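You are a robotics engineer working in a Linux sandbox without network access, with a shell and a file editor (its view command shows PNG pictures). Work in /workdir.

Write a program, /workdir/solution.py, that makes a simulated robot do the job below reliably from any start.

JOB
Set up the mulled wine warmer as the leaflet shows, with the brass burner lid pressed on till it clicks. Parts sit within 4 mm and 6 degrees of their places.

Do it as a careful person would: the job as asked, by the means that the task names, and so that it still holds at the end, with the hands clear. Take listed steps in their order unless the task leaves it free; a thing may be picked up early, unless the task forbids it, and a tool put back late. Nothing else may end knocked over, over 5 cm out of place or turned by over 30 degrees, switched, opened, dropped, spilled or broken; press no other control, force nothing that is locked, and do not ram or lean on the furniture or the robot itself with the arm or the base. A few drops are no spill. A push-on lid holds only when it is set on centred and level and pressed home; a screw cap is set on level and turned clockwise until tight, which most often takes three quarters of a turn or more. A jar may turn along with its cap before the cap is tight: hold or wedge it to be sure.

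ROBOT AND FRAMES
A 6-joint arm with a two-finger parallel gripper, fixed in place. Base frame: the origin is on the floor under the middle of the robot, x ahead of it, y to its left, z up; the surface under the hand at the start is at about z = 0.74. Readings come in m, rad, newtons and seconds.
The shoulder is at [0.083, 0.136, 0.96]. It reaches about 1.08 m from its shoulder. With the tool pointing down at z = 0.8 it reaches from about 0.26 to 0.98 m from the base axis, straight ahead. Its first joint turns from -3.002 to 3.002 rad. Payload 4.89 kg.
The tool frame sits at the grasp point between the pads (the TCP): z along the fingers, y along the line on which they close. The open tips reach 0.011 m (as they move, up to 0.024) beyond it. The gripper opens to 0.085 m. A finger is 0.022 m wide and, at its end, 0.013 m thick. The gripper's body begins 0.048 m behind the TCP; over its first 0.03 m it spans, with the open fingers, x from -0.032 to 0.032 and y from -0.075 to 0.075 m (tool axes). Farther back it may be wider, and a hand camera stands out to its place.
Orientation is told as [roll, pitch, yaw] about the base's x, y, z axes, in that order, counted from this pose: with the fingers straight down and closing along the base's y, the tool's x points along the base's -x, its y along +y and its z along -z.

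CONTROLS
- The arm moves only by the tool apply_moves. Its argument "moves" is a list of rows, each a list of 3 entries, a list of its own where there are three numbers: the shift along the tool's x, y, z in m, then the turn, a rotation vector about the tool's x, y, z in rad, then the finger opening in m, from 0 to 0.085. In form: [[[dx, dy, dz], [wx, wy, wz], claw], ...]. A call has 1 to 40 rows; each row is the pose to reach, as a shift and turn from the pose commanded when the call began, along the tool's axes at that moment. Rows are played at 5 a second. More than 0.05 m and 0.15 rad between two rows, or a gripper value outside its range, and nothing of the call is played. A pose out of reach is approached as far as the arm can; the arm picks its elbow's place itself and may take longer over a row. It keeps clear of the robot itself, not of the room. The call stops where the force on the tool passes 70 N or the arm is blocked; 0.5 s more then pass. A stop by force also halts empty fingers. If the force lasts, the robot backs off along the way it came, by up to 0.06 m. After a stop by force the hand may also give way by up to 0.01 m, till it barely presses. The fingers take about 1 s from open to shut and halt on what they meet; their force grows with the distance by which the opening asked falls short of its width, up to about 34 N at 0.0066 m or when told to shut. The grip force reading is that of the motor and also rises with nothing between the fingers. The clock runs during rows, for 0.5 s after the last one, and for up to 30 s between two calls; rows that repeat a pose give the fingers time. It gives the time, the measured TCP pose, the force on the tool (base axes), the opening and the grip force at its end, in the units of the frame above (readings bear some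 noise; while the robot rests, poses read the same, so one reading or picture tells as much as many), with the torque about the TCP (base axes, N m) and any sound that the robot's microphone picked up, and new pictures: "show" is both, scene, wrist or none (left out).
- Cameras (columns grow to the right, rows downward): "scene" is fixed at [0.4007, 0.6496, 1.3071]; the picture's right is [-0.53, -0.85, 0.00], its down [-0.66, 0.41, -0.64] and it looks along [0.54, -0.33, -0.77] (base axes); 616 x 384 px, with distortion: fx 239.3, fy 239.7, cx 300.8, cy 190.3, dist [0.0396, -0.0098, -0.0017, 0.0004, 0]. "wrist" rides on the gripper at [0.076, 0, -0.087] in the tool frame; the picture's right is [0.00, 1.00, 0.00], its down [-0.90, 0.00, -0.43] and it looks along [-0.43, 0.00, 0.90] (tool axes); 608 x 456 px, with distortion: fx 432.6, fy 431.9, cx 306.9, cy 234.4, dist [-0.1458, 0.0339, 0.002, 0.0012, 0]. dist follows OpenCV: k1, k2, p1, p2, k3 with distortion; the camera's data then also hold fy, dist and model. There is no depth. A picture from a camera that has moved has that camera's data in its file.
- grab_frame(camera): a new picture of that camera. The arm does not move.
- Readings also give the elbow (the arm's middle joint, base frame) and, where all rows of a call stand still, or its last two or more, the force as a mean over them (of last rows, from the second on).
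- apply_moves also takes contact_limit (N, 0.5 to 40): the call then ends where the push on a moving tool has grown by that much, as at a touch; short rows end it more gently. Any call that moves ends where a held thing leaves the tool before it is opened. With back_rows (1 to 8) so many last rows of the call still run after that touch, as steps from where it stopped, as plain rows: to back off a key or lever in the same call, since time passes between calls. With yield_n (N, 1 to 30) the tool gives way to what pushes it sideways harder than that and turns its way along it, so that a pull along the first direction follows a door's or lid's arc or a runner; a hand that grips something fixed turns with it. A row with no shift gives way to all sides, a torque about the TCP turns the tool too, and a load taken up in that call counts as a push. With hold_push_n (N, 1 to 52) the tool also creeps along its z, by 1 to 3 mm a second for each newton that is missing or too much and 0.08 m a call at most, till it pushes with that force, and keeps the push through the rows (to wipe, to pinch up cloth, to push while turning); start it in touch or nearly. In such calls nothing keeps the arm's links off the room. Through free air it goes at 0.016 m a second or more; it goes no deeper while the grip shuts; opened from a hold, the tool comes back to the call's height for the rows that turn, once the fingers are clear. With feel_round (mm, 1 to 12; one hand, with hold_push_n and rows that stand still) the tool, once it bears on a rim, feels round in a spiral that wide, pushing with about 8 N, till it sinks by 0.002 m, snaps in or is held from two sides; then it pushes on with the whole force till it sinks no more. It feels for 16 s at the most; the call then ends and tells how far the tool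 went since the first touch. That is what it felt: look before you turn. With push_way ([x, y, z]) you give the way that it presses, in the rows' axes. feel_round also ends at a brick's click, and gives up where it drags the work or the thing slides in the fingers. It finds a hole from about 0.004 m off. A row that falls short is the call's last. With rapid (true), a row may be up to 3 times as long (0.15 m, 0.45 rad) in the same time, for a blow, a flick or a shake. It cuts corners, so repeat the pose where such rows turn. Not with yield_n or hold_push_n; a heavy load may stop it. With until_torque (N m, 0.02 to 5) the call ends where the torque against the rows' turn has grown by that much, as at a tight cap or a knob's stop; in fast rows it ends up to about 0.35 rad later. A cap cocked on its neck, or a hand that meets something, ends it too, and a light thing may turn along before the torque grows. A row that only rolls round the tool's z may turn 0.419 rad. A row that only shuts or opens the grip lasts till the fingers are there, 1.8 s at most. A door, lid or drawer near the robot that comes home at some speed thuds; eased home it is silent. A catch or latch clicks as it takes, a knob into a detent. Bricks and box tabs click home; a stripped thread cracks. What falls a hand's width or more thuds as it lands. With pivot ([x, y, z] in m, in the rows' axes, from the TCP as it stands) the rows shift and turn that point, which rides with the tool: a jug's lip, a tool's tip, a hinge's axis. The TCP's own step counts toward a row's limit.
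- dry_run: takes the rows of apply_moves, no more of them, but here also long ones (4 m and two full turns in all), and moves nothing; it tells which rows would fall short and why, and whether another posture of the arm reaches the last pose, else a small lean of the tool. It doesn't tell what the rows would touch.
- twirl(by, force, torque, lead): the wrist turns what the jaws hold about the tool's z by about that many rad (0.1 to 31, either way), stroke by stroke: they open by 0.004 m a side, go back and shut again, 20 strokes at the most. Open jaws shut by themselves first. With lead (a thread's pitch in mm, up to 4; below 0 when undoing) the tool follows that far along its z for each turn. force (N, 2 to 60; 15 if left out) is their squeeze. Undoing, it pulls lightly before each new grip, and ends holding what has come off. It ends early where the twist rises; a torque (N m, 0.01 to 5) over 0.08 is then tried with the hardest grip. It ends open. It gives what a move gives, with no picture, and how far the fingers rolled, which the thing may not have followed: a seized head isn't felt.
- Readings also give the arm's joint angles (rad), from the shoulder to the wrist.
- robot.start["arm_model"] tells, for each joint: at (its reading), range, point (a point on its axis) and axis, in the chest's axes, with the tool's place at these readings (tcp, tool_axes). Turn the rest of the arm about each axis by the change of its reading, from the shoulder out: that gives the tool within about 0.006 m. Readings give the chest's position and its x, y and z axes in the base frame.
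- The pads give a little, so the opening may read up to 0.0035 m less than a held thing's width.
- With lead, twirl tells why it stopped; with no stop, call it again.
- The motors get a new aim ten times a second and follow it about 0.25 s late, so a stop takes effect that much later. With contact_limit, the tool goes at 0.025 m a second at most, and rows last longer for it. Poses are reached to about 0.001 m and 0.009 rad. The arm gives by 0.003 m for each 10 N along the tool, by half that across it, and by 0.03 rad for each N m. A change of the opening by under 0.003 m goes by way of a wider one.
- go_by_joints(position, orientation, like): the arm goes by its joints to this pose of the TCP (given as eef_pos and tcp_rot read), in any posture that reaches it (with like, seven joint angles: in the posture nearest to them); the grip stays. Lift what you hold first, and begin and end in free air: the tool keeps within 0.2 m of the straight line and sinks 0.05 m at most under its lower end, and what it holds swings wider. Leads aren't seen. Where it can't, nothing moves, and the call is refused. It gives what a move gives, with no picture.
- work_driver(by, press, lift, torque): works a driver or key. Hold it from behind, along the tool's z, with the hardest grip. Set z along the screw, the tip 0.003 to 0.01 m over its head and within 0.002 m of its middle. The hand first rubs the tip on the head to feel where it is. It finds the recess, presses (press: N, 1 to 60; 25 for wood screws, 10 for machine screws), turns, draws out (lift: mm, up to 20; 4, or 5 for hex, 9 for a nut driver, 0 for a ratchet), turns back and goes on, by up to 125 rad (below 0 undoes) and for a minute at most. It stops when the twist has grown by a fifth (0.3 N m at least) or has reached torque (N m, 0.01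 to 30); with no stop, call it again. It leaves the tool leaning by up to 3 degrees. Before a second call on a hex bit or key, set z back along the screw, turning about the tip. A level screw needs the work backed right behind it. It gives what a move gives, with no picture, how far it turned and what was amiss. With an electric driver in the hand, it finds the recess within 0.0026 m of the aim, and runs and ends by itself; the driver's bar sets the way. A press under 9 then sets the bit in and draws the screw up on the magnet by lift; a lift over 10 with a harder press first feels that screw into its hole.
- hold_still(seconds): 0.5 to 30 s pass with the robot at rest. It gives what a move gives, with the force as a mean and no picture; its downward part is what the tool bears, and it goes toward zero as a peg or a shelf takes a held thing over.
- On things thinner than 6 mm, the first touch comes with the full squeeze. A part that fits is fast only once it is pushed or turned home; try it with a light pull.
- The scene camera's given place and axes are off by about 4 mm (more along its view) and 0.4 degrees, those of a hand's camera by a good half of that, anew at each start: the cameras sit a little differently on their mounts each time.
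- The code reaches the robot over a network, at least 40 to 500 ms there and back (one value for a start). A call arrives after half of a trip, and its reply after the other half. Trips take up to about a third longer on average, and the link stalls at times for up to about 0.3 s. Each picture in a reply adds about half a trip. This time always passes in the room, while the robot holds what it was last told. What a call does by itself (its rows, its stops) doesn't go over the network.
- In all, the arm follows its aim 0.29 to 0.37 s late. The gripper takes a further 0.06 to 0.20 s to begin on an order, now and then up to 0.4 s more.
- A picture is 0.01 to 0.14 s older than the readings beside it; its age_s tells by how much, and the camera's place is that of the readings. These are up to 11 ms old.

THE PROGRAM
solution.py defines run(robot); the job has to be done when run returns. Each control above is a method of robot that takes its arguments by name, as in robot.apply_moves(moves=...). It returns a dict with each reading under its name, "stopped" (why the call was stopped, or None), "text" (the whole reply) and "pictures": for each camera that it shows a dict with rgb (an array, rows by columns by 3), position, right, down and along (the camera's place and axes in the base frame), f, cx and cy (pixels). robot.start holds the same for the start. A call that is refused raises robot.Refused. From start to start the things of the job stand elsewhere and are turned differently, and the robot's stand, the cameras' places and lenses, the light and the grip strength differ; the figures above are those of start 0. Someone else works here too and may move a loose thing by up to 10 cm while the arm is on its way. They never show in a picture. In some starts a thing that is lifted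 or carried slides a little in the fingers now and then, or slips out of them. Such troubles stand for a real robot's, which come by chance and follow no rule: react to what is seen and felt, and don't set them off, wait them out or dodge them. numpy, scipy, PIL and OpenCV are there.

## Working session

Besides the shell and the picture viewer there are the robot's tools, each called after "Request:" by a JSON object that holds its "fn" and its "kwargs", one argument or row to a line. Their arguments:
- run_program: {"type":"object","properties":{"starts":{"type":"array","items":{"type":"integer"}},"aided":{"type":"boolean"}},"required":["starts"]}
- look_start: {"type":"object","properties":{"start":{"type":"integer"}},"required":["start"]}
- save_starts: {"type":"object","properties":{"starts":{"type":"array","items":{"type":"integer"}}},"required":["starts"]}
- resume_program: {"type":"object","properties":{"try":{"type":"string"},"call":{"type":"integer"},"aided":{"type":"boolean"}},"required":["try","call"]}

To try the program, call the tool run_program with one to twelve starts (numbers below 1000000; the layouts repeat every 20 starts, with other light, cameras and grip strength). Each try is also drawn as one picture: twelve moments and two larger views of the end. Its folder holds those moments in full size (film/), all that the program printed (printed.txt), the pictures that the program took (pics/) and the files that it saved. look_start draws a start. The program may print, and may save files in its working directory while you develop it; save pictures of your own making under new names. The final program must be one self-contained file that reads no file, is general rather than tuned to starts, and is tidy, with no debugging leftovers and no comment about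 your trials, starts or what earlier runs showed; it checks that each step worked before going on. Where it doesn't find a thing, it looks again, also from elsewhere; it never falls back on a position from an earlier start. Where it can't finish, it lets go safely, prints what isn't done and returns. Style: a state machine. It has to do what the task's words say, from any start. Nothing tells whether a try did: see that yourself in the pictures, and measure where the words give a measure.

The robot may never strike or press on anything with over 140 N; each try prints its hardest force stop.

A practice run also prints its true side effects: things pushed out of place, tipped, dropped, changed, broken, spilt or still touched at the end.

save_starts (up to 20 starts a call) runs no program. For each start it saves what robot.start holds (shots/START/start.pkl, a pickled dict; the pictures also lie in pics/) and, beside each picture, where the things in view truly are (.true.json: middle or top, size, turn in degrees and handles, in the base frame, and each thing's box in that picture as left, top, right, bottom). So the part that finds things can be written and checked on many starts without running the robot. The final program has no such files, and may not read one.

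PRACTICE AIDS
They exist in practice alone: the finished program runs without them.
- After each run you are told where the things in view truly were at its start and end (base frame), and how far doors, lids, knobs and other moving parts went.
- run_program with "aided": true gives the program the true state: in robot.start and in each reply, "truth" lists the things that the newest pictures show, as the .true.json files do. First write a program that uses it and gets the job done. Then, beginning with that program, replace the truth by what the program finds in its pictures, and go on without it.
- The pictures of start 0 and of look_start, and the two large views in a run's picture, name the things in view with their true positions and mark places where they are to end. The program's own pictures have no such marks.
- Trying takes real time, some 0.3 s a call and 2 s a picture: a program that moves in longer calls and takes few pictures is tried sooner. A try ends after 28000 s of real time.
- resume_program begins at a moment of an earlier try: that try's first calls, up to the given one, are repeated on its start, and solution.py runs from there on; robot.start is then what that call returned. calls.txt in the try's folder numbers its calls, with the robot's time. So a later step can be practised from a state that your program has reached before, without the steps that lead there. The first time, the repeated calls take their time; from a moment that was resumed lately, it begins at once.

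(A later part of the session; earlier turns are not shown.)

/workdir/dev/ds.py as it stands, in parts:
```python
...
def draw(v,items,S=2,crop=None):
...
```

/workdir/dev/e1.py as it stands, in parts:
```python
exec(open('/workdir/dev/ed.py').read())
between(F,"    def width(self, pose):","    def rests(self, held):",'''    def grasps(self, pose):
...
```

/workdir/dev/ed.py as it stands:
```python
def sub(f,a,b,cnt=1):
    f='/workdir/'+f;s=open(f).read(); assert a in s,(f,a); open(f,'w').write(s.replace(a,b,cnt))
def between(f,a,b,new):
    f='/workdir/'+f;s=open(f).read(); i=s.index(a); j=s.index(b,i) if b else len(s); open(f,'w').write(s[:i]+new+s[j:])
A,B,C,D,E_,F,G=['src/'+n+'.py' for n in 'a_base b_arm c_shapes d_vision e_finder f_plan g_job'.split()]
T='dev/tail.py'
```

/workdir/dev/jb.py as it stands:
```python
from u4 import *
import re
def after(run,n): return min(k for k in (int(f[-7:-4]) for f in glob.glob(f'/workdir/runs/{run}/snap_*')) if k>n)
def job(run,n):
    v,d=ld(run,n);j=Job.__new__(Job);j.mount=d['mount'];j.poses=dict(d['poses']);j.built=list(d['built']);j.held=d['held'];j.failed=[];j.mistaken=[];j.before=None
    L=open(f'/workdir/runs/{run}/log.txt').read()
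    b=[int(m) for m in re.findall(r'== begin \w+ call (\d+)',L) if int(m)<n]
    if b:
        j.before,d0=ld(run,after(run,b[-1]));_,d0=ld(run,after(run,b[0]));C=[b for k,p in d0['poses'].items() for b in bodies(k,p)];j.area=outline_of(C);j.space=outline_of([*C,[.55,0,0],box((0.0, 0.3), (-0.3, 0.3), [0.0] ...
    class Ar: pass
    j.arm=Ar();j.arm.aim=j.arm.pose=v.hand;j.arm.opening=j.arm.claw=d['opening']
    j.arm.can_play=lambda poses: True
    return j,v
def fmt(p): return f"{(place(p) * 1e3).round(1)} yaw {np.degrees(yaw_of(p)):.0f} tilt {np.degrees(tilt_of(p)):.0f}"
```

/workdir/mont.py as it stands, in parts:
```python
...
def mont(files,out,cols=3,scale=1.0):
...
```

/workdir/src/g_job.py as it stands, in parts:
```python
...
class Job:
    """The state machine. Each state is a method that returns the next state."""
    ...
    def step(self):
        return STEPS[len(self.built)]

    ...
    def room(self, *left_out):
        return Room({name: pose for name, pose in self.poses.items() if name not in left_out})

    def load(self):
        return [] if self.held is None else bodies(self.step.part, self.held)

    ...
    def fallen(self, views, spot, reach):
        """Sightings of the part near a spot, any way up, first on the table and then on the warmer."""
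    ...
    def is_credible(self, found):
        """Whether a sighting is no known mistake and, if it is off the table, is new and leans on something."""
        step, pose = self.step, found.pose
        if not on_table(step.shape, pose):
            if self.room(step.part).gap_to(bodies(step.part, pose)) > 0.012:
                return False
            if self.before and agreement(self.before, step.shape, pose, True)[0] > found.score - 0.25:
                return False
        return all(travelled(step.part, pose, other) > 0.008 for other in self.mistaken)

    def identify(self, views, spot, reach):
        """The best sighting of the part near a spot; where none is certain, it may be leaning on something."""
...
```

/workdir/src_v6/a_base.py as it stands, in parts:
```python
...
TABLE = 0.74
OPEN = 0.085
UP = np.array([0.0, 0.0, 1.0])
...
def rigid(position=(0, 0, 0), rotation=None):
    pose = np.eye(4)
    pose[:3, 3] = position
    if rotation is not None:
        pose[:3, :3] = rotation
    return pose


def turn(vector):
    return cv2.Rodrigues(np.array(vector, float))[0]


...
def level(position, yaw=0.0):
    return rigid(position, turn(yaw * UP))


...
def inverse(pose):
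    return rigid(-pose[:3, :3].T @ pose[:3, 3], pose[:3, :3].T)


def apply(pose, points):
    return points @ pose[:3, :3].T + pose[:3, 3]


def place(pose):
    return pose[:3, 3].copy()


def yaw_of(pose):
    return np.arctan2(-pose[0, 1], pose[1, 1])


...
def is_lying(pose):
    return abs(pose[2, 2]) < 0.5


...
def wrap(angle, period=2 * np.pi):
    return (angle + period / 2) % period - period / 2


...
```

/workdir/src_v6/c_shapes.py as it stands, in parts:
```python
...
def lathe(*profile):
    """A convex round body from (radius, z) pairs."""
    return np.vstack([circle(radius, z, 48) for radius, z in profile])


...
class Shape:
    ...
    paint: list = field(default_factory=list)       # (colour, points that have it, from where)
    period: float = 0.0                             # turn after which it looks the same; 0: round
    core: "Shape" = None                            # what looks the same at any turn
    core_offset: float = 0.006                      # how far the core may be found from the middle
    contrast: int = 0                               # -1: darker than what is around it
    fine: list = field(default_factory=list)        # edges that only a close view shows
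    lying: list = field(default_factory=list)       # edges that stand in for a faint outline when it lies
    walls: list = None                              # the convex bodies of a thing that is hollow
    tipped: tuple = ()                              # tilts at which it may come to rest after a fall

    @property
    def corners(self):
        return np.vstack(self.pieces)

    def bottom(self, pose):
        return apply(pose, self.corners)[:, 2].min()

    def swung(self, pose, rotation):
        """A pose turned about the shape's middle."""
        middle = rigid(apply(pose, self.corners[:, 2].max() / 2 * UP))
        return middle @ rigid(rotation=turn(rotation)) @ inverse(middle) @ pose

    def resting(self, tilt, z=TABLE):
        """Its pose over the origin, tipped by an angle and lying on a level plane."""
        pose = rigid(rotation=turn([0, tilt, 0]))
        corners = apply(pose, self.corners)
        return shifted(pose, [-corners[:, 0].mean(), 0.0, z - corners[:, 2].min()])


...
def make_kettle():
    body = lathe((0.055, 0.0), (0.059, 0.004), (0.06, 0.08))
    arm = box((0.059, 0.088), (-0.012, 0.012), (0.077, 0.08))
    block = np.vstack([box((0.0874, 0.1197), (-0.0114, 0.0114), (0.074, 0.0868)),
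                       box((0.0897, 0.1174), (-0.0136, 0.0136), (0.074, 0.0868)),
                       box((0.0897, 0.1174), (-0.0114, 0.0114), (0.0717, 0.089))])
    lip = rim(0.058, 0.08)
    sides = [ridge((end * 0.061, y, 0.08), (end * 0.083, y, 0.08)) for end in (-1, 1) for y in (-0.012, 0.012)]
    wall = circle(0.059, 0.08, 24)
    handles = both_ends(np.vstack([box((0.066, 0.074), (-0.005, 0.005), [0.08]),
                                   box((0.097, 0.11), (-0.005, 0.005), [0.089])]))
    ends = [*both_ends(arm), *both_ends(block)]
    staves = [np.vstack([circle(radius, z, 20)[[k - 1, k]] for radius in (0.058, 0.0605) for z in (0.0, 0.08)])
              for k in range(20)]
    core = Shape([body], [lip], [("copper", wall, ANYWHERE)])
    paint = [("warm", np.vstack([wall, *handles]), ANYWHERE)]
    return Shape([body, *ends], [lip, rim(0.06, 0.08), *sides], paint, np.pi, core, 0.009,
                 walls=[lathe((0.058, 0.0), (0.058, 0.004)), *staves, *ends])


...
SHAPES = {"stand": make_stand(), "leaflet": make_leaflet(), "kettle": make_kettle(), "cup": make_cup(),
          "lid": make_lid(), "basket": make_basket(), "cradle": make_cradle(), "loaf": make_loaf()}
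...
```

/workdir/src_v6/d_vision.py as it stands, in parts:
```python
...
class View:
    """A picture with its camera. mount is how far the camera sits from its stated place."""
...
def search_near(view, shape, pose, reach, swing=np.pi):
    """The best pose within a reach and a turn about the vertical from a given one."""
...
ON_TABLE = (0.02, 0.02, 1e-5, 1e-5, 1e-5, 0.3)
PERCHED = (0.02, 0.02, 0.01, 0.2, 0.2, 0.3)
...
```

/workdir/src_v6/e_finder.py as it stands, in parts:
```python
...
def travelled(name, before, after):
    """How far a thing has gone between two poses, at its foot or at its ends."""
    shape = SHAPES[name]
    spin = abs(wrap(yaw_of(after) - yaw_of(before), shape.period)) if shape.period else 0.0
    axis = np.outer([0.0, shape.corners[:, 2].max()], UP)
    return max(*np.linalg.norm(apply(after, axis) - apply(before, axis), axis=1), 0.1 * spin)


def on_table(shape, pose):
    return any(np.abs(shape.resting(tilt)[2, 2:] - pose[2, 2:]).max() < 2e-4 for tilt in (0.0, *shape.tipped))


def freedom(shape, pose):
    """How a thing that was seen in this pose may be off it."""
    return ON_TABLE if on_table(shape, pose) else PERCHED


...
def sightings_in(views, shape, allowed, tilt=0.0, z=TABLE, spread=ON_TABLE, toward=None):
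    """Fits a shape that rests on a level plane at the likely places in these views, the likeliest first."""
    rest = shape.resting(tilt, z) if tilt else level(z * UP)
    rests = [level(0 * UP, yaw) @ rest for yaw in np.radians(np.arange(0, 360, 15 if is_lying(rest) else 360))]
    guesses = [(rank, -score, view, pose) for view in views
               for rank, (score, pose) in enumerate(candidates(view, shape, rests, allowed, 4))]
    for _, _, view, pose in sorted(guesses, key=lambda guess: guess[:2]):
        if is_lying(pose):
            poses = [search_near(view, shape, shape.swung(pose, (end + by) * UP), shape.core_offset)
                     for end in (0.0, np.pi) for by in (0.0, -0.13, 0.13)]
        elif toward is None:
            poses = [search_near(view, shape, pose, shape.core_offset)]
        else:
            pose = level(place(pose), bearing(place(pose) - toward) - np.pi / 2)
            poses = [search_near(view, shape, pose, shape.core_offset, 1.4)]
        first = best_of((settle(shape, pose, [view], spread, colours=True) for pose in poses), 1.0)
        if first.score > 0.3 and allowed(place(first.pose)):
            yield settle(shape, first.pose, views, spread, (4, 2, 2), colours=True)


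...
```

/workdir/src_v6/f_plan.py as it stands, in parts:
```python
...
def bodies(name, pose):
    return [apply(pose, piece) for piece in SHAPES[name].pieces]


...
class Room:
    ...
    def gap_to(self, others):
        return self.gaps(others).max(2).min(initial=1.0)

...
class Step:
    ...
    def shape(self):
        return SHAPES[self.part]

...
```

Request:
{"fn": "run_program", "kwargs": {
  "starts": [440,441,442,443,444,445,446,447,448,449],
  "aided": false
}}

```text
start 440: the program ran to its end; ended at 453 s after 286 calls; force stops 0; side effects: none; picture: runs/042_start440/film.png
truly, at the start (base frame, m): iron warmer stand middle [0.527, 0.148, 0.825], turned 91.0 degrees; fuel cup middle [0.633, -0.074, 0.757], turned 119.0 degrees; copper kettle middle [0.571, 0.544, 0.784], turned 140.0 degrees; spice basket middle [0.543, 0.0, 0.769], turned 68.0 degrees; sugar cradle middle [0.69, -0.226, 0.748], turned -43.0 degrees; sugar loaf middle [0.713, 0.119, 0.791], turned -86.0 degrees; brass burner lid middle [0.399, 0.03, 0.751], turned 148.0 degrees
truly, at the end (base frame, m): iron warmer stand middle [0.527, 0.148, 0.825], turned 91.0 degrees; fuel cup middle [0.527, 0.147, 0.767], turned -175.0 degrees; copper kettle middle [0.527, 0.148, 0.857], turned 91.0 degrees; spice basket middle [0.527, 0.149, 0.846], turned 133.0 degrees; sugar cradle middle [0.528, 0.149, 0.902], turned 91.0 degrees; sugar loaf middle [0.528, 0.149, 0.947], turned -81.0 degrees
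The cup slipped out of the fingers.
The lid isn't between the fingers.
The lid has moved.
The mulled wine warmer is set up.

start 441: the program ran to its end; ended at 664 s after 333 calls; force stops 0; side effects: none; picture: runs/042_start441/film.png
truly, at the start (base frame, m): iron warmer stand middle [0.675, 0.204, 0.825], turned 5.0 degrees; fuel cup middle [0.5, -0.049, 0.757], turned -176.0 degrees; copper kettle middle [0.632, 0.425, 0.784], turned -146.0 degrees; spice basket middle [0.694, -0.223, 0.769], turned 88.0 degrees; sugar cradle middle [0.73, 0.01, 0.748], turned -73.0 degrees; sugar loaf middle [0.78, -0.228, 0.791], turned 175.0 degrees; brass burner lid middle [0.615, -0.189, 0.751], turned -120.0 degrees
truly, at the end (base frame, m): iron warmer stand middle [0.675, 0.204, 0.825], turned 5.0 degrees; fuel cup middle [0.674, 0.203, 0.767], turned -107.0 degrees; copper kettle middle [0.674, 0.204, 0.857], turned -175.0 degrees; spice basket middle [0.674, 0.204, 0.846], turned 124.0 degrees; sugar cradle middle [0.675, 0.204, 0.902], turned 5.0 degrees; sugar loaf middle [0.675, 0.205, 0.947], turned -139.0 degrees; leaflet middle [0.925, 0.092, 0.873], turned -87.0 degrees
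The lid slipped out of the fingers.
The lid slipped out of the fingers.
The loaf slipped out of the fingers.
The mulled wine warmer is set up.

start 442: the program ran to its end; ended at 706 s after 360 calls; force stops 0; side effects: none; picture: runs/042_start442/film.png
truly, at the start (base frame, m): iron warmer stand middle [0.461, -0.315, 0.825], turned -70.0 degrees; fuel cup middle [0.532, -0.521, 0.757], turned -125.0 degrees; copper kettle middle [0.714, -0.185, 0.784], turned 172.0 degrees; spice basket middle [0.299, -0.653, 0.769], turned -130.0 degrees; sugar cradle middle [0.43, -0.813, 0.748], turned 128.0 degrees; sugar loaf middle [0.451, -0.547, 0.791], turned -126.0 degrees; brass burner lid middle [0.349, -0.422, 0.751], turned 143.0 degrees
truly, at the end (base frame, m): iron warmer stand middle [0.461, -0.315, 0.825], turned -70.0 degrees; fuel cup middle [0.46, -0.315, 0.767], turned -139.0 degrees; copper kettle middle [0.547, -0.214, 0.8], turned -180.0 degrees; spice basket middle [0.299, -0.653, 0.769], turned -130.0 degrees; sugar cradle middle [0.43, -0.813, 0.748], turned 128.0 degrees; sugar loaf middle [0.451, -0.547, 0.791], turned -126.0 degrees; brass burner lid middle [0.46, -0.315, 0.789], turned -152.0 degrees
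The lid slipped out of the fingers.
The lid isn't between the fingers.
The lid has moved.
The kettle slipped out of the fingers.
The kettle slipped out of the fingers.
The kettle wasn't found.
The kettle wasn't found.
The kettle wasn't found.
Not done: the kettle in the forks; the spice basket in the kettle's ring; the sugar cradle across the kettle; the sugar loaf in the cradle.

start 443: the program ran to its end; ended at 630 s after 333 calls; force stops 0; side effects: none; picture: runs/042_start443/film.png
truly, at the start (base frame, m): iron warmer stand middle [0.78, -0.106, 0.825], turned 23.0 degrees; fuel cup middle [0.608, -0.47, 0.757], turned -48.0 degrees; copper kettle middle [0.932, -0.203, 0.784], turned -137.0 degrees; spice basket middle [0.42, -0.52, 0.769], turned -175.0 degrees; sugar cradle middle [0.549, -0.268, 0.748], turned 54.0 degrees; sugar loaf middle [0.622, -0.58, 0.791], turned 50.0 degrees; brass burner lid middle [0.772, -0.337, 0.751], turned -82.0 degrees
truly, at the end (base frame, m): iron warmer stand middle [0.78, -0.106, 0.825], turned 23.0 degrees; fuel cup middle [0.781, -0.107, 0.767], turned -13.0 degrees; copper kettle middle [0.78, -0.106, 0.857], turned -157.0 degrees; spice basket middle [0.781, -0.107, 0.846], turned -124.0 degrees; sugar cradle middle [0.781, -0.106, 0.902], turned -157.0 degrees; sugar loaf middle [0.781, -0.107, 0.947], turned 17.0 degrees
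The kettle slipped out of the fingers.
The loaf slipped out of the fingers.
The loaf was set down for a new hold.
The mulled wine warmer is set up.

start 444: the program ran to its end; ended at 454 s after 273 calls; force stops 0; side effects: none; picture: runs/042_start444/film.png
truly, at the start (base frame, m): iron warmer stand middle [0.532, -0.439, 0.825], turned -149.0 degrees; fuel cup middle [0.356, -0.4, 0.757], turned -93.0 degrees; copper kettle middle [0.718, -0.223, 0.784], turned 87.0 degrees; spice basket middle [0.205, -0.44, 0.769], turned -16.0 degrees; sugar cradle middle [0.318, -0.592, 0.748], turned -146.0 degrees; sugar loaf middle [0.533, -0.816, 0.791], turned 83.0 degrees; brass burner lid middle [0.241, -0.761, 0.751], turned 84.0 degrees
truly, at the end (base frame, m): iron warmer stand middle [0.532, -0.439, 0.825], turned -149.0 degrees; copper kettle middle [0.534, -0.438, 0.857], turned 31.0 degrees; spice basket middle [0.533, -0.438, 0.846], turned 53.0 degrees; sugar cradle middle [0.532, -0.438, 0.902], turned 31.0 degrees; sugar loaf middle [0.532, -0.439, 0.947], turned 39.0 degrees; leaflet middle [0.766, -0.647, 0.873], turned -146.0 degrees
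The cup slipped out of the fingers.
The mulled wine warmer is set up.

start 445: the program ran to its end; ended at 391 s after 244 calls; force stops 0; side effects: none; picture: runs/042_start445/film.png
truly, at the start (base frame, m): iron warmer stand middle [0.291, -0.568, 0.825], turned -65.0 degrees; fuel cup middle [0.11, -0.388, 0.757], turned 154.0 degrees; copper kettle middle [0.56, -0.489, 0.784], turned -139.0 degrees; spice basket middle [0.099, -0.747, 0.769], turned 27.0 degrees; sugar cradle middle [0.025, -0.633, 0.748], turned 157.0 degrees; sugar loaf middle [-0.123, -0.765, 0.791], turned -18.0 degrees; brass burner lid middle [0.057, -0.504, 0.751], turned 77.0 degrees
truly, at the end (base frame, m): iron warmer stand middle [0.291, -0.568, 0.825], turned -65.0 degrees; copper kettle middle [0.29, -0.568, 0.857], turned -65.0 degrees; spice basket middle [0.289, -0.567, 0.846], turned 49.0 degrees; sugar cradle middle [0.291, -0.567, 0.902], turned 114.0 degrees; sugar loaf middle [0.292, -0.567, 0.947], turned 22.0 degrees
The mulled wine warmer is set up.

start 446: the program ran to its end; ended at 382 s after 230 calls; force stops 0; side effects: none; picture: runs/042_start446/film.png
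truly, at the start (base frame, m): iron warmer stand middle [0.542, -0.333, 0.825], turned -39.0 degrees; fuel cup middle [0.386, -0.435, 0.757], turned -47.0 degrees; copper kettle middle [0.768, -0.192, 0.784], turned 66.0 degrees; spice basket middle [0.315, -0.497, 0.769], turned -136.0 degrees; sugar cradle middle [0.315, -0.627, 0.748], turned 37.0 degrees; sugar loaf middle [0.568, -0.533, 0.791], turned -27.0 degrees; brass burner lid middle [0.47, -0.658, 0.751], turned 141.0 degrees
truly, at the end (base frame, m): iron warmer stand middle [0.542, -0.333, 0.825], turned -39.0 degrees; fuel cup middle [0.541, -0.332, 0.767], turned -28.0 degrees; copper kettle middle [0.542, -0.333, 0.857], turned 141.0 degrees; spice basket middle [0.542, -0.332, 0.846], turned -114.0 degrees; sugar cradle middle [0.542, -0.333, 0.902], turned 141.0 degrees; sugar loaf middle [0.542, -0.333, 0.947], turned -14.0 degrees; brass burner lid middle [0.541, -0.332, 0.789], turned 130.0 degrees; leaflet middle [0.813, -0.535, 0.873], turned -135.0 degrees
The mulled wine warmer is set up.

start 447: the program ran to its end; ended at 446 s after 248 calls; force stops 0; side effects: none; picture: runs/042_start447/film.png
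truly, at the start (base frame, m): iron warmer stand middle [0.599, -0.243, 0.825], turned 70.0 degrees; fuel cup middle [0.405, -0.305, 0.757], turned -53.0 degrees; copper kettle middle [0.845, -0.135, 0.784], turned 112.0 degrees; spice basket middle [0.504, -0.611, 0.769], turned -162.0 degrees; sugar cradle middle [0.603, -0.509, 0.748], turned -168.0 degrees; sugar loaf middle [0.483, -0.708, 0.791], turned 50.0 degrees; brass burner lid middle [0.263, -0.465, 0.751], turned 55.0 degrees
truly, at the end (base frame, m): iron warmer stand middle [0.6, -0.243, 0.825], turned 70.0 degrees; copper kettle middle [0.598, -0.244, 0.857], turned 70.0 degrees; spice basket middle [0.599, -0.244, 0.846], turned -158.0 degrees; sugar cradle middle [0.598, -0.245, 0.902], turned 70.0 degrees; sugar loaf middle [0.598, -0.245, 0.947], turned 89.0 degrees
The mulled wine warmer is set up.

start 448: the program ran to its end; ended at 479 s after 255 calls; force stops 0; side effects: none; picture: runs/042_start448/film.png
truly, at the start (base frame, m): iron warmer stand middle [0.51, -0.363, 0.825], turned 142.0 degrees; fuel cup middle [0.463, -0.659, 0.757], turned 148.0 degrees; copper kettle middle [0.807, -0.331, 0.784], turned 34.0 degrees; spice basket middle [0.523, -0.727, 0.769], turned 101.0 degrees; sugar cradle middle [0.6, -0.545, 0.748], turned -105.0 degrees; sugar loaf middle [0.588, -0.775, 0.791], turned -93.0 degrees; brass burner lid middle [0.347, -0.563, 0.751], turned -138.0 degrees
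truly, at the end (base frame, m): iron warmer stand middle [0.51, -0.363, 0.825], turned 142.0 degrees; copper kettle middle [0.51, -0.364, 0.857], turned -38.0 degrees; spice basket middle [0.511, -0.363, 0.846], turned 109.0 degrees; sugar cradle middle [0.512, -0.363, 0.902], turned -37.0 degrees; sugar loaf middle [0.512, -0.363, 0.947], turned -84.0 degrees
The cradle isn't between the fingers.
The cradle has moved.
The mulled wine warmer is set up.

start 449: the program ran to its end; ended at 377 s after 226 calls; force stops 0; side effects: none; picture: runs/042_start449/film.png
truly, at the start (base frame, m): iron warmer stand middle [0.551, -0.411, 0.825], turned 126.0 degrees; fuel cup middle [0.382, -0.425, 0.757], turned -40.0 degrees; copper kettle middle [0.774, -0.317, 0.784], turned -141.0 degrees; spice basket middle [0.37, -0.851, 0.769], turned -162.0 degrees; sugar cradle middle [0.424, -0.649, 0.748], turned -118.0 degrees; sugar loaf middle [0.353, -0.572, 0.791], turned -12.0 degrees; brass burner lid middle [0.472, -0.766, 0.751], turned -36.0 degrees
truly, at the end (base frame, m): iron warmer stand middle [0.551, -0.411, 0.825], turned 126.0 degrees; fuel cup middle [0.552, -0.41, 0.767], turned 17.0 degrees; copper kettle middle [0.551, -0.411, 0.857], turned 126.0 degrees; spice basket middle [0.551, -0.411, 0.846], turned -138.0 degrees; sugar cradle middle [0.551, -0.411, 0.902], turned -54.0 degrees; sugar loaf middle [0.551, -0.412, 0.947], turned 12.0 degrees; leaflet middle [0.795, -0.623, 0.873], turned -131.0 degrees
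The mulled wine warmer is set up.
```

View /workdir/runs/042_start442/film.png

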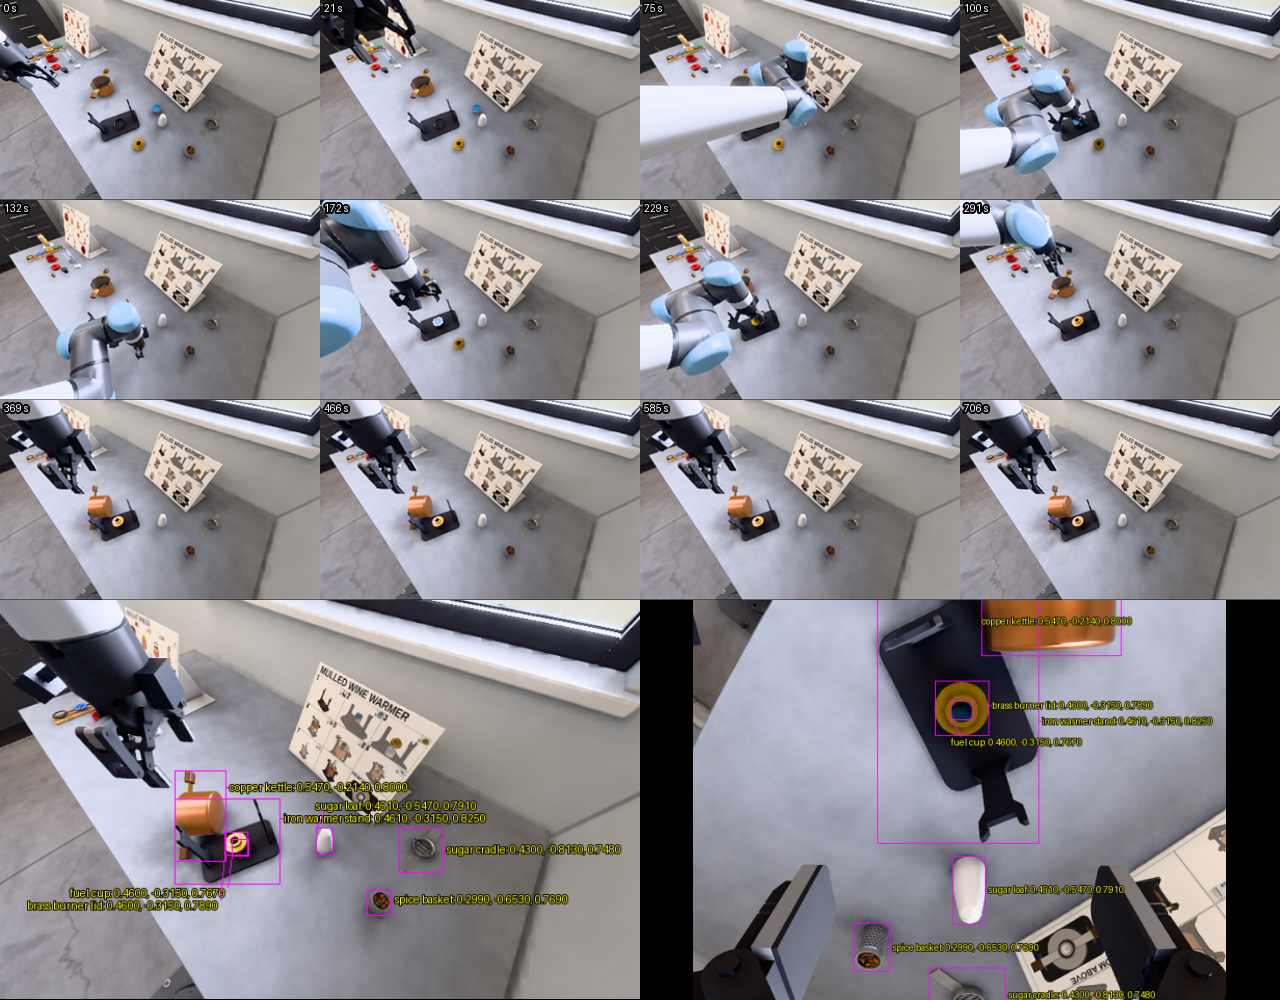

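```bash
cd /workdir/runs/042_start442 && ls . film && ls pics | wc -l && sed -n 120,260p calls.txt | cut -c1-200
```

```text
.:
calls.txt
film
film.png
pics
printed.txt
solution.py

film:
00_0s.png
01_21s.png
02_75s.png
03_100s.png
04_132s.png
05_172s.png
06_229s.png
07_291s.png
08_369s.png
09_466s.png
10_585s.png
11_706s.png
182
120 224.8 s dry_run
121 225.0 s dry_run
122 227.0 s apply_moves
123 228.6 s apply_moves
124 230.4 s apply_moves
125 230.5 s grab_frame
126 232.3 s apply_moves
127 235.1 s apply_moves
128 238.9 s apply_moves
129 240.5 s apply_moves
130 241.8 s apply_moves
131 243.0 s apply_moves
132 244.7 s apply_moves
133 246.4 s apply_moves
134 246.7 s dry_run
135 250.1 s apply_moves
136 250.3 s grab_frame
137 250.8 s dry_run
138 253.2 s apply_moves
139 253.4 s grab_frame
140 254.3 s dry_run
141 254.6 s dry_run
142 258.6 s apply_moves
143 258.8 s grab_frame
144 261.0 s apply_moves
145 261.2 s grab_frame
146 265.2 s apply_moves
147 266.4 s apply_moves
148 267.6 s apply_moves
149 268.8 s apply_moves
150 270.0 s apply_moves
151 270.2 s grab_frame
152 272.3 s apply_moves
153 274.1 s apply_moves
154 275.7 s apply_moves
155 277.9 s apply_moves
156 278.2 s dry_run
157 282.8 s apply_moves
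158 282.9 s grab_frame
159 283.4 s dry_run
160 287.4 s apply_moves
161 287.6 s grab_frame
162 290.4 s dry_run
163 294.6 s apply_moves
164 294.8 s grab_frame
165 295.3 s dry_run
166 300.3 s apply_moves
167 300.5 s grab_frame
168 301.3 s dry_run
169 306.7 s apply_moves
170 306.9 s grab_frame
171 307.8 s dry_run
172 308.1 s dry_run
173 312.1 s apply_moves
174 312.3 s grab_frame
175 314.4 s apply_moves
176 314.6 s grab_frame
177 318.9 s apply_moves
178 320.1 s apply_moves
179 320.3 s grab_frame
180 322.4 s apply_moves
181 324.2 s apply_moves
182 324.4 s grab_frame
183 327.5 s dry_run
184 329.8 s dry_run
185 333.4 s apply_moves
186 333.6 s grab_frame
187 334.8 s dry_run
188 335.6 s dry_run
189 338.8 s apply_moves
190 340.4 s apply_moves
191 342.6 s apply_moves
192 343.1 s dry_run
193 349.6 s apply_moves
194 349.9 s grab_frame
195 350.4 s dry_run
196 355.4 s apply_moves
197 355.6 s grab_frame
198 368.9 s dry_run
199 371.9 s apply_moves
200 372.1 s grab_frame
201 373.0 s dry_run
202 376.2 s apply_moves
203 376.4 s grab_frame
204 377.2 s dry_run
205 381.8 s apply_moves
206 382.0 s grab_frame
207 387.5 s dry_run
208 393.5 s apply_moves
209 393.9 s grab_frame
210 394.8 s dry_run
211 395.2 s dry_run
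212 395.6 s dry_run
213 396.1 s dry_run
214 396.5 s dry_run
215 396.9 s dry_run
216 397.3 s dry_run
217 397.8 s dry_run
218 398.1 s dry_run
219 398.5 s dry_run
220 405.8 s apply_moves
221 405.9 s grab_frame
222 410.6 s dry_run
223 413.8 s apply_moves
224 414.0 s grab_frame
225 419.5 s dry_run
226 419.9 s dry_run
227 420.4 s dry_run
228 420.9 s dry_run
229 421.4 s dry_run
230 421.8 s dry_run
231 422.3 s dry_run
232 422.7 s dry_run
233 423.0 s dry_run
234 426.1 s apply_moves
235 426.3 s grab_frame
236 427.3 s dry_run
237 432.1 s apply_moves
238 432.3 s grab_frame
239 437.1 s dry_run
240 442.4 s apply_moves
241 442.6 s grab_frame
242 443.5 s dry_run
243 448.7 s apply_moves
244 448.9 s grab_frame
245 449.4 s dry_run
246 454.4 s apply_moves
247 454.6 s grab_frame
248 466.2 s dry_run
249 471.2 s apply_moves
250 471.4 s grab_frame
251 471.9 s dry_run
252 476.9 s apply_moves
253 477.1 s grab_frame
254 487.2 s dry_run
255 490.2 s apply_moves
256 490.4 s grab_frame
257 491.2 s dry_run
258 494.4 s apply_moves
259 494.6 s grab_frame
260 495.4 s dry_run
```

```bash
cd /workdir/runs/042_start442 && ls pics | sed -n 50,100p | tr '\n' ' '; cat /workdir/mont.py; cat /workdir/dev/u4.py
```

```text
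097_wrist.png 100_wrist.json 100_wrist.png 104_wrist.json 104_wrist.png 108_wrist.json 108_wrist.png 110_wrist.json 110_wrist.png 115_wrist.json 115_wrist.png 121_wrist.json 121_wrist.png 125_wrist.json 125_wrist.png 127_wrist.json 127_wrist.png 134_wrist.json 134_wrist.png 137_wrist.json 137_wrist.png 142_wrist.json 142_wrist.png 149_wrist.json 149_wrist.png 161_wrist.json 161_wrist.png 164_wrist.json 164_wrist.png 169_wrist.json 169_wrist.png 171_wrist.json 171_wrist.png 177_wrist.json 177_wrist.png 185_wrist.json 185_wrist.png 188_wrist.json 188_wrist.png 192_wrist.json 192_wrist.png 195_wrist.json 195_wrist.png 199_wrist.json 199_wrist.png 203_wrist.json 203_wrist.png 205_wrist.json 205_wrist.png 208_wrist.json 208_wrist.png import cv2,numpy as np,sys
def mont(files,out,cols=3,scale=1.0):
    ims=[cv2.imread(f) if isinstance(f,str) else f for f in files]
    h=max(i.shape[0] for i in ims);w=max(i.shape[1] for i in ims)
    rows=(len(ims)+cols-1)//cols
    M=np.zeros((rows*h,cols*w,3),np.uint8)
    for k,i in enumerate(ims):
        M[k//cols*h:k//cols*h+i.shape[0],k%cols*w:k%cols*w+i.shape[1]]=i
    if scale!=1: M=cv2.resize(M,None,fx=scale,fy=scale,interpolation=cv2.INTER_AREA if scale<1 else cv2.INTER_CUBIC)
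    cv2.imwrite(out,M)
if __name__=='__main__':
    mont(sys.argv[4:],sys.argv[1],int(sys.argv[2]),float(sys.argv[3]))
from ds import *
def ld(run,n):
    run='/workdir/runs/'+run;n=str(n).zfill(3);d=pickle.load(open(f'{run}/snap_{n}.pkl','rb'));return snap(run,n,d['mount']),d
if __name__=='__main__':
    v,d=ld('025_start56',187);w=v.past(bodies('kettle',v.hand@d['held']))
    a=draw(w,[(SHAPES['stand'],d['poses']['stand'])],1)
    v,d=ld('025_start56',344);b=draw(v,[(SHAPES['basket'],d['poses']['basket'])],1)
    v,d=ld('025_start57',45);c=draw(v,[(SHAPES['cup'],d['poses']['cup'])],1)
    v,d=ld('025_start59',84);e=draw(v,[],1)
    mont([a,b,c,e],'/workdir/pics/a.png',2)
```

```bash
cd /workdir/runs/042_start442 && ls pics/*.png | cat -n | sed -n 38,60p | tr '\n' ' '; grep -c grab_frame calls.txt; grep grab_frame calls.txt | cat -n | sed -n 36,58p | tr '\n' ' '; cat /workdir/dev/ds.py; cat pics/$(ls pics | grep json | sed -n 50p)
```

```text
    38	pics/161_wrist.png     39	pics/164_wrist.png     40	pics/169_wrist.png     41	pics/171_wrist.png     42	pics/177_wrist.png     43	pics/185_wrist.png     44	pics/188_wrist.png     45	pics/192_wrist.png     46	pics/195_wrist.png     47	pics/199_wrist.png     48	pics/203_wrist.png     49	pics/205_wrist.png     50	pics/208_wrist.png     51	pics/212_wrist.png     52	pics/216_wrist.png     53	pics/225_wrist.png     54	pics/228_wrist.png     55	pics/232_wrist.png     56	pics/235_wrist.png     57	pics/238_wrist.png     58	pics/242_wrist.png     59	pics/254_wrist.png     60	pics/257_wrist.png 89
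    36	136 250.3 s grab_frame     37	139 253.4 s grab_frame     38	143 258.8 s grab_frame     39	145 261.2 s grab_frame     40	151 270.2 s grab_frame     41	158 282.9 s grab_frame     42	161 287.6 s grab_frame     43	164 294.8 s grab_frame     44	167 300.5 s grab_frame     45	170 306.9 s grab_frame     46	174 312.3 s grab_frame     47	176 314.6 s grab_frame     48	179 320.3 s grab_frame     49	182 324.4 s grab_frame     50	186 333.6 s grab_frame     51	194 349.9 s grab_frame     52	197 355.6 s grab_frame     53	200 372.1 s grab_frame     54	203 376.4 s grab_frame     55	206 382.0 s grab_frame     56	209 393.9 s grab_frame     57	221 405.9 s grab_frame     58	224 414.0 s grab_frame import sys,pickle,glob,time; sys.path.insert(0,'/workdir')
from mont import mont
for f in ('a_base','b_arm','c_shapes','d_vision','e_finder','f_plan','g_job'): exec(compile(open(f'/workdir/src/{f}.py').read(),f,'exec'))
def snap(run,n,mount=None):
    d=pickle.load(open(f'{run}/snap_{n}.pkl','rb'));pic=d['pic']
    if pic['rgb'].ndim<3: pic['rgb']=cv2.imdecode(pic['rgb'],1)[:,:,::-1]
    hand=d['hand'] if 'hand' in d else rigid(d['p'],d['R'])
    v=View(pic,mount,hand,d['opening']) if pic['f']>400 else View(pic)
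    v.truth={t['name'].split()[-1]:t for t in d['truth'] or []}
    return v
def tpose(n,t):
    p=level(np.array([*t['centre'][:2],t['foot_top_z'][0]]),np.radians(t['yaw']))
    if n=='leaflet': p=p@rigid([.134,-.0965,0])
    return p
def truth(run):
    T={}
    for f in glob.glob(run+'/snap_*.pkl'):
        for t in pickle.load(open(f,'rb'))['truth']:
            if 'leaflet' in t['name'] and t['size'][0]!=.42: continue
            T[t['name'].split()[-1]]=t
    return {n:tpose(n,t) for n,t in T.items() if n in SHAPES}
def draw(v,items,S=2,crop=None):
    im=v.rgb[:,:,::-1].copy();e=cv2.morphologyEx(v.blocked,cv2.MORPH_GRADIENT,np.ones((2,2),np.uint8))>0;im[e]=(0,255,255)
    im=cv2.resize(im,None,fx=S,fy=S,interpolation=cv2.INTER_CUBIC);al=[]
    for sh,p in items:
        _,px,nm,c=trace(v,sh,p);s=v.index(px)[2]
        if not s.any(): continue
        px,nm,c=px[s],nm[s],c[s];o,f=v.nearest_edges(px,nm,2,c);al.append(px)
        for q,g in zip((px+.5)*S-.5,f&(abs(o)<1)): cv2.circle(im,(int(q[0]*16),int(q[1]*16)),int(9*S**.7),(0,200,0) if g else (255,0,255),-1,cv2.LINE_AA,4)
    if crop and al:
        u=np.vstack(al);lo=np.maximum((u.min(0)-crop)*S,0).astype(int);hi=((u.max(0)+crop)*S).astype(int);im=im[lo[1]:hi[1],lo[0]:hi[0]]
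    return im
RUNS=[r for r in sorted(glob.glob('/workdir/runs/00[89]_*')) if not r.endswith('25')]
{"position": [0.618, -0.1536, 0.9015], "right": [0.8793, 0.4761, -0.003], "down": [0.4306, -0.7925, 0.4321], "along": [0.2033, -0.3812, -0.9019], "f": 432.6, "cx": 306.9, "cy": 234.4, "fy": 431.9, "dist": [-0.1458, 0.0339, 0.002, 0.0012, 0], "model": "radial", "age_s": 0.132}
```

```bash
cd /workdir && R=runs/042_start442/pics; python3 mont.py pics/a.png 3 0.8 $R/171_wrist.png $R/177_wrist.png $R/185_wrist.png $R/205_wrist.png $R/208_wrist.png $R/212_wrist.png $R/216_wrist.png $R/225_wrist.png $R/228_wrist.png $R/232_wrist.png $R/235_wrist.png $R/238_wrist.png; for n in 177 208 212 216 225; do cat $R/${n}_wrist.json | cut -c1-160; echo; done
```

```text
{"position": [0.6217, -0.1609, 0.902], "right": [0.7953, 0.6063, 0.0002], "down": [0.5479, -0.7189, 0.4279], "along": [0.2596, -0.3401, -0.9039], "f": 432.6, "c

{"position": [0.618, -0.1536, 0.9015], "right": [0.8793, 0.4761, -0.003], "down": [0.4306, -0.7925, 0.4321], "along": [0.2033, -0.3812, -0.9019], "f": 432.6, "c

{"position": [0.617, -0.1535, 0.9464], "right": [0.8791, 0.4766, 0.002], "down": [0.4303, -0.7956, 0.4266], "along": [0.2049, -0.3741, -0.9044], "f": 432.6, "cx

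{"position": [0.6372, -0.1397, 1.063], "right": [0.9103, -0.4137, 0.0123], "down": [-0.3777, -0.8184, 0.4332], "along": [-0.1691, -0.399, -0.9012], "f": 432.6, 

{"position": [0.3902, -0.3401, 1.1772], "right": [-0.338, 0.9411, 0.0042], "down": [0.851, 0.3038, 0.4284], "along": [0.4019, 0.1484, -0.9035], "f": 432.6, "cx"
```

View /workdir/pics/a.png

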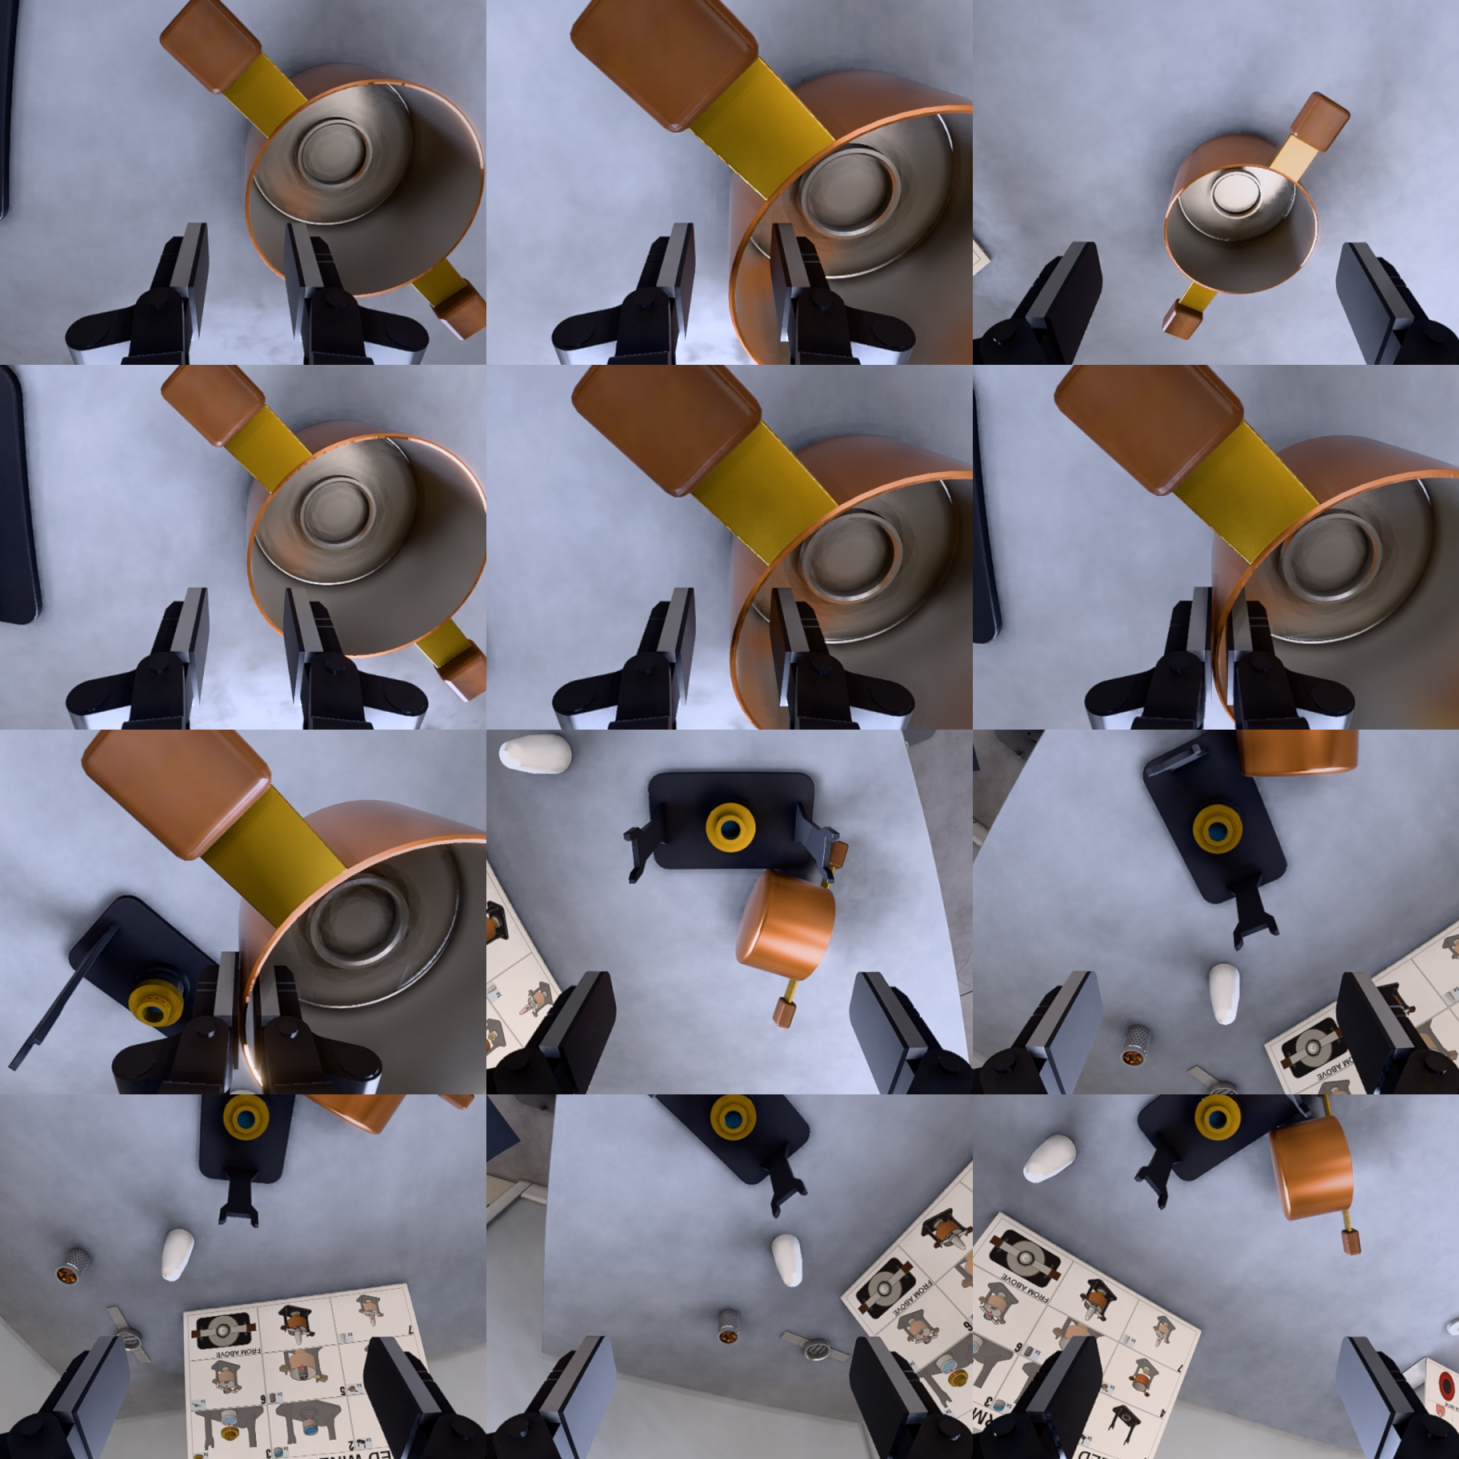

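```bash
cd /workdir && grep -H "LANDED kettle" runs/*/log.txt | cut -c1-150 | awk '{print}' | tail -60; grep -H "kettle wasn't found" runs/*/printed.txt | cut -d: -f1 | uniq -c
```

```text
runs/023_start1/log.txt:   LANDED kettle [0.658, 0.385, 0.784] foot 0.74 tilt 0
runs/023_start10/log.txt:   LANDED kettle [0.647, -0.41, 0.784] foot 0.74 tilt 0
runs/023_start10/log.txt:   LANDED kettle [0.652, -0.397, 0.784] foot 0.74 tilt 0
runs/023_start11/log.txt:   LANDED kettle [0.647, -0.198, 0.789] foot 0.738 tilt 6
runs/023_start7/log.txt:   LANDED kettle [0.448, -0.258, 0.784] foot 0.74 tilt 0
runs/023_start8/log.txt:   LANDED kettle [0.66, -0.323, 0.784] foot 0.74 tilt 0
runs/023_start9/log.txt:   LANDED kettle [0.805, -0.352, 0.784] foot 0.74 tilt 0
runs/025_start56/log.txt:   LANDED kettle [0.674, 0.143, 0.787] foot 0.737 tilt 2
runs/025_start60/log.txt:   LANDED kettle [0.443, 0.163, 0.805] foot 0.725 tilt 30
runs/025_start61/log.txt:   LANDED kettle [0.666, 0.334, 0.784] foot 0.74 tilt 0
runs/025_start62/log.txt:   LANDED kettle [0.578, -0.283, 0.784] foot 0.74 tilt 0
runs/026_start310/log.txt:   LANDED kettle [0.714, -0.332, 0.784] foot 0.74 tilt 0
runs/027_start312/log.txt:   LANDED kettle [0.484, 0.154, 0.784] foot 0.74 tilt 0
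runs/027_start313/log.txt:   LANDED kettle [0.427, -0.478, 0.784] foot 0.74 tilt 0
runs/027_start314/log.txt:   LANDED kettle [0.659, -0.352, 0.784] foot 0.74 tilt 0
runs/027_start315/log.txt:   LANDED kettle [0.589, 0.16, 0.784] foot 0.74 tilt 0
runs/027_start316/log.txt:   LANDED kettle [0.608, 0.338, 0.784] foot 0.74 tilt 0
runs/027_start317/log.txt:   LANDED kettle [0.717, 0.123, 0.784] foot 0.74 tilt 0
runs/027_start318/log.txt:   LANDED kettle [0.438, -0.563, 0.786] foot 0.738 tilt 2
runs/027_start319/log.txt:   LANDED kettle [0.728, 0.322, 0.784] foot 0.74 tilt 0
runs/040_start410/log.txt:   LANDED kettle [0.727, -0.298, 0.784] foot 0.74 tilt 0
runs/040_start411/log.txt:   LANDED kettle [0.582, -0.153, 0.784] foot 0.74 tilt 0
runs/040_start412/log.txt:   LANDED kettle [0.437, 0.308, 0.784] foot 0.74 tilt 0
runs/040_start414/log.txt:   LANDED kettle [0.477, -0.341, 0.868] foot 0.802 tilt 12
runs/040_start417/log.txt:   LANDED kettle [0.54, 0.097, 0.857] foot 0.813 tilt 0
runs/040_start418/log.txt:   LANDED kettle [0.351, -0.52, 0.791] foot 0.738 tilt 8
runs/040_start419/log.txt:   LANDED kettle [0.64, 0.382, 0.784] foot 0.74 tilt 0
runs/041_start416/log.txt:   LANDED kettle [0.706, 0.319, 0.787] foot 0.738 tilt 3
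runs/041_start420/log.txt:   LANDED kettle [0.387, 0.176, 0.784] foot 0.74 tilt 0
runs/041_start421/log.txt:   LANDED kettle [0.676, 0.3, 0.791] foot 0.739 tilt 7
runs/041_start422/log.txt:   LANDED kettle [0.59, -0.294, 0.8] foot 0.708 tilt 89
runs/041_start423/log.txt:   LANDED kettle [0.94, -0.16, 0.784] foot 0.74 tilt 0
runs/041_start424/log.txt:   LANDED kettle [0.578, -0.206, 0.784] foot 0.74 tilt 0
runs/041_start426/log.txt:   LANDED kettle [0.71, -0.302, 0.784] foot 0.74 tilt 0
runs/041_start427/log.txt:   LANDED kettle [0.758, -0.243, 0.784] foot 0.74 tilt 0
     10 runs/020_start1/printed.txt
     10 runs/020_start3/printed.txt
      1 runs/025_start60/printed.txt
      3 runs/041_start422/printed.txt
      3 runs/042_start442/printed.txt
```

```bash
cd /workdir && python3 - <<'EOF'
exec(open('/workdir/dev/ed.py').read())
sub(C, '''    tipped: tuple = ()                              # tilts at which it may come to rest after a fall
''', '''    tipped: tuple = ()                              # tilts at which it may come to rest after a fall
    rolls: tuple = (0.0,)                           # turns about its own axis at which it may then lie
''')
sub(C, '''        pose = rigid(rotation=turn([0, tilt, 0]))
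''', '''        pose = rigid(rotation=turn([0, tilt, 0]) @ turn(np.mean(self.rolls) * UP))
''')
sub(C, '''                 walls=[lathe((0.058, 0.0), (0.058, 0.004)), *staves, *ends])''',
'''                 walls=[lathe((0.058, 0.0), (0.058, 0.004)), *staves, *ends],
                 tipped=(np.pi / 2,), rolls=np.pi / 2 + np.linspace(-0.38, 0.38, 5))''')
sub(E_, "abs(wrap(yaw_of(after) - yaw_of(before), shape.period))", "abs(wrap(yaw_of(inverse(before) @ after), shape.period))")
sub(E_, '''            poses = [search_near(view, shape, shape.swung(pose, (end + by) * UP), shape.core_offset)
                     for end in (0.0, np.pi) for by in (0.0, -0.13, 0.13)]
''', '''            poses = [shape.swung(pose, (end + by) * UP) @ level(0 * UP, roll - np.mean(shape.rolls))
                     for end, by, roll in product((0.0, np.pi), (0.0, -0.13, 0.13), shape.rolls)]
            poses = [search_near(view, shape, pose, shape.core_offset, 0.0) for pose in poses]
''')
sub(E_, '''    rests = [level(0 * UP, yaw) @ rest for yaw in np.radians(np.arange(0, 360, 15 if is_lying(rest) else 360))]
''', '''    rests = [level(0 * UP, yaw) @ rest for yaw in np.radians(np.arange(0, 360, 15 if is_lying(rest) else 360))]
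    spread = PERCHED if may_roll(shape, rest) else spread
''')
sub(E_, '''def freedom(shape, pose):''', '''def may_roll(shape, pose):
    """Whether a thing that isn't round lies on its round side."""
    return len(shape.rolls) > 1 and is_lying(pose)


def freedom(shape, pose):''')
sub(E_, "    return ON_TABLE if on_table(shape, pose) else PERCHED", "    return ON_TABLE if on_table(shape, pose) and not may_roll(shape, pose) else PERCHED")
sub(G, '''            if self.room(step.part).gap_to(bodies(step.part, pose)) > 0.012:
                return False
''', '''            lies_free = may_roll(step.shape, pose) and abs(step.shape.bottom(pose) - TABLE) < 0.012
            if self.room(step.part).gap_to(bodies(step.part, pose)) > 0.012 and not lies_free:
                return False
''')
EOF
cat > dev/k1.py <<'EOF'
from jb import *
import json
def pv(run,n):
    d=json.load(open(f'/workdir/runs/{run}/pics/{n}_wrist.json')); d['rgb']=cv2.imread(f'/workdir/runs/{run}/pics/{n}_wrist.png')[:,:,::-1]
    cam=rigid(d['position'],Rotation.from_matrix(np.column_stack([d['right'],d['down'],d['along']])).as_matrix())
    hc=rigid([.076,0,-.087],Rotation.from_matrix(np.column_stack([[0,1,0],[-.9,0,-.43],[-.43,0,.9]])).as_matrix())
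    return View(d,None,cam@inverse(hc),OPEN)
if __name__=='__main__':
    run='042_start442'; sh=SHAPES['kettle']
    j=Job.__new__(Job);j.poses={'stand':level([.461,-.315,.74],np.radians(-70)),'cup':level([.46,-.315,.75]),'lid':level([.46,-.315,.778])};j.built=['cup','lid'];j.mistaken=[];j.before=None
    views=[pv(run,225),pv(run,228)]
    t=time.time()
    for f in j.fallen(views,place(j.poses['stand']),.16): print('%.2f'%f.score,fmt(f.pose),'%.1fs'%(time.time()-t))
    t=time.time();f=j.identify(views,place(j.poses['stand']),.16);print('ID %.2f'%f.score,fmt(f.pose),apply(f.pose,.0445*UP),sh.bottom(f.pose),'%.1fs'%(time.time()-t))
    mont([draw(v,[(sh,f.pose)],1.5 and 1) for v in views+[pv(run,238),pv(run,242)]],'/workdir/pics/a.png',2)
EOF
cd dev && python3 k1.py
```

```text
0.89 [ 547.6 -258.7  799.4] yaw 92 tilt 89 9.8s
0.27 [ 474.7 -171.   798.9] yaw 102 tilt 92 21.7s
0.83 [ 547.3 -258.8  799.5] yaw 92 tilt 89 53.6s
ID 0.89 [ 547.6 -258.7  799.4] yaw 92 tilt 89 [ 0.54727483 -0.21422525  0.80001008] 0.7404731541999662 9.1s
```

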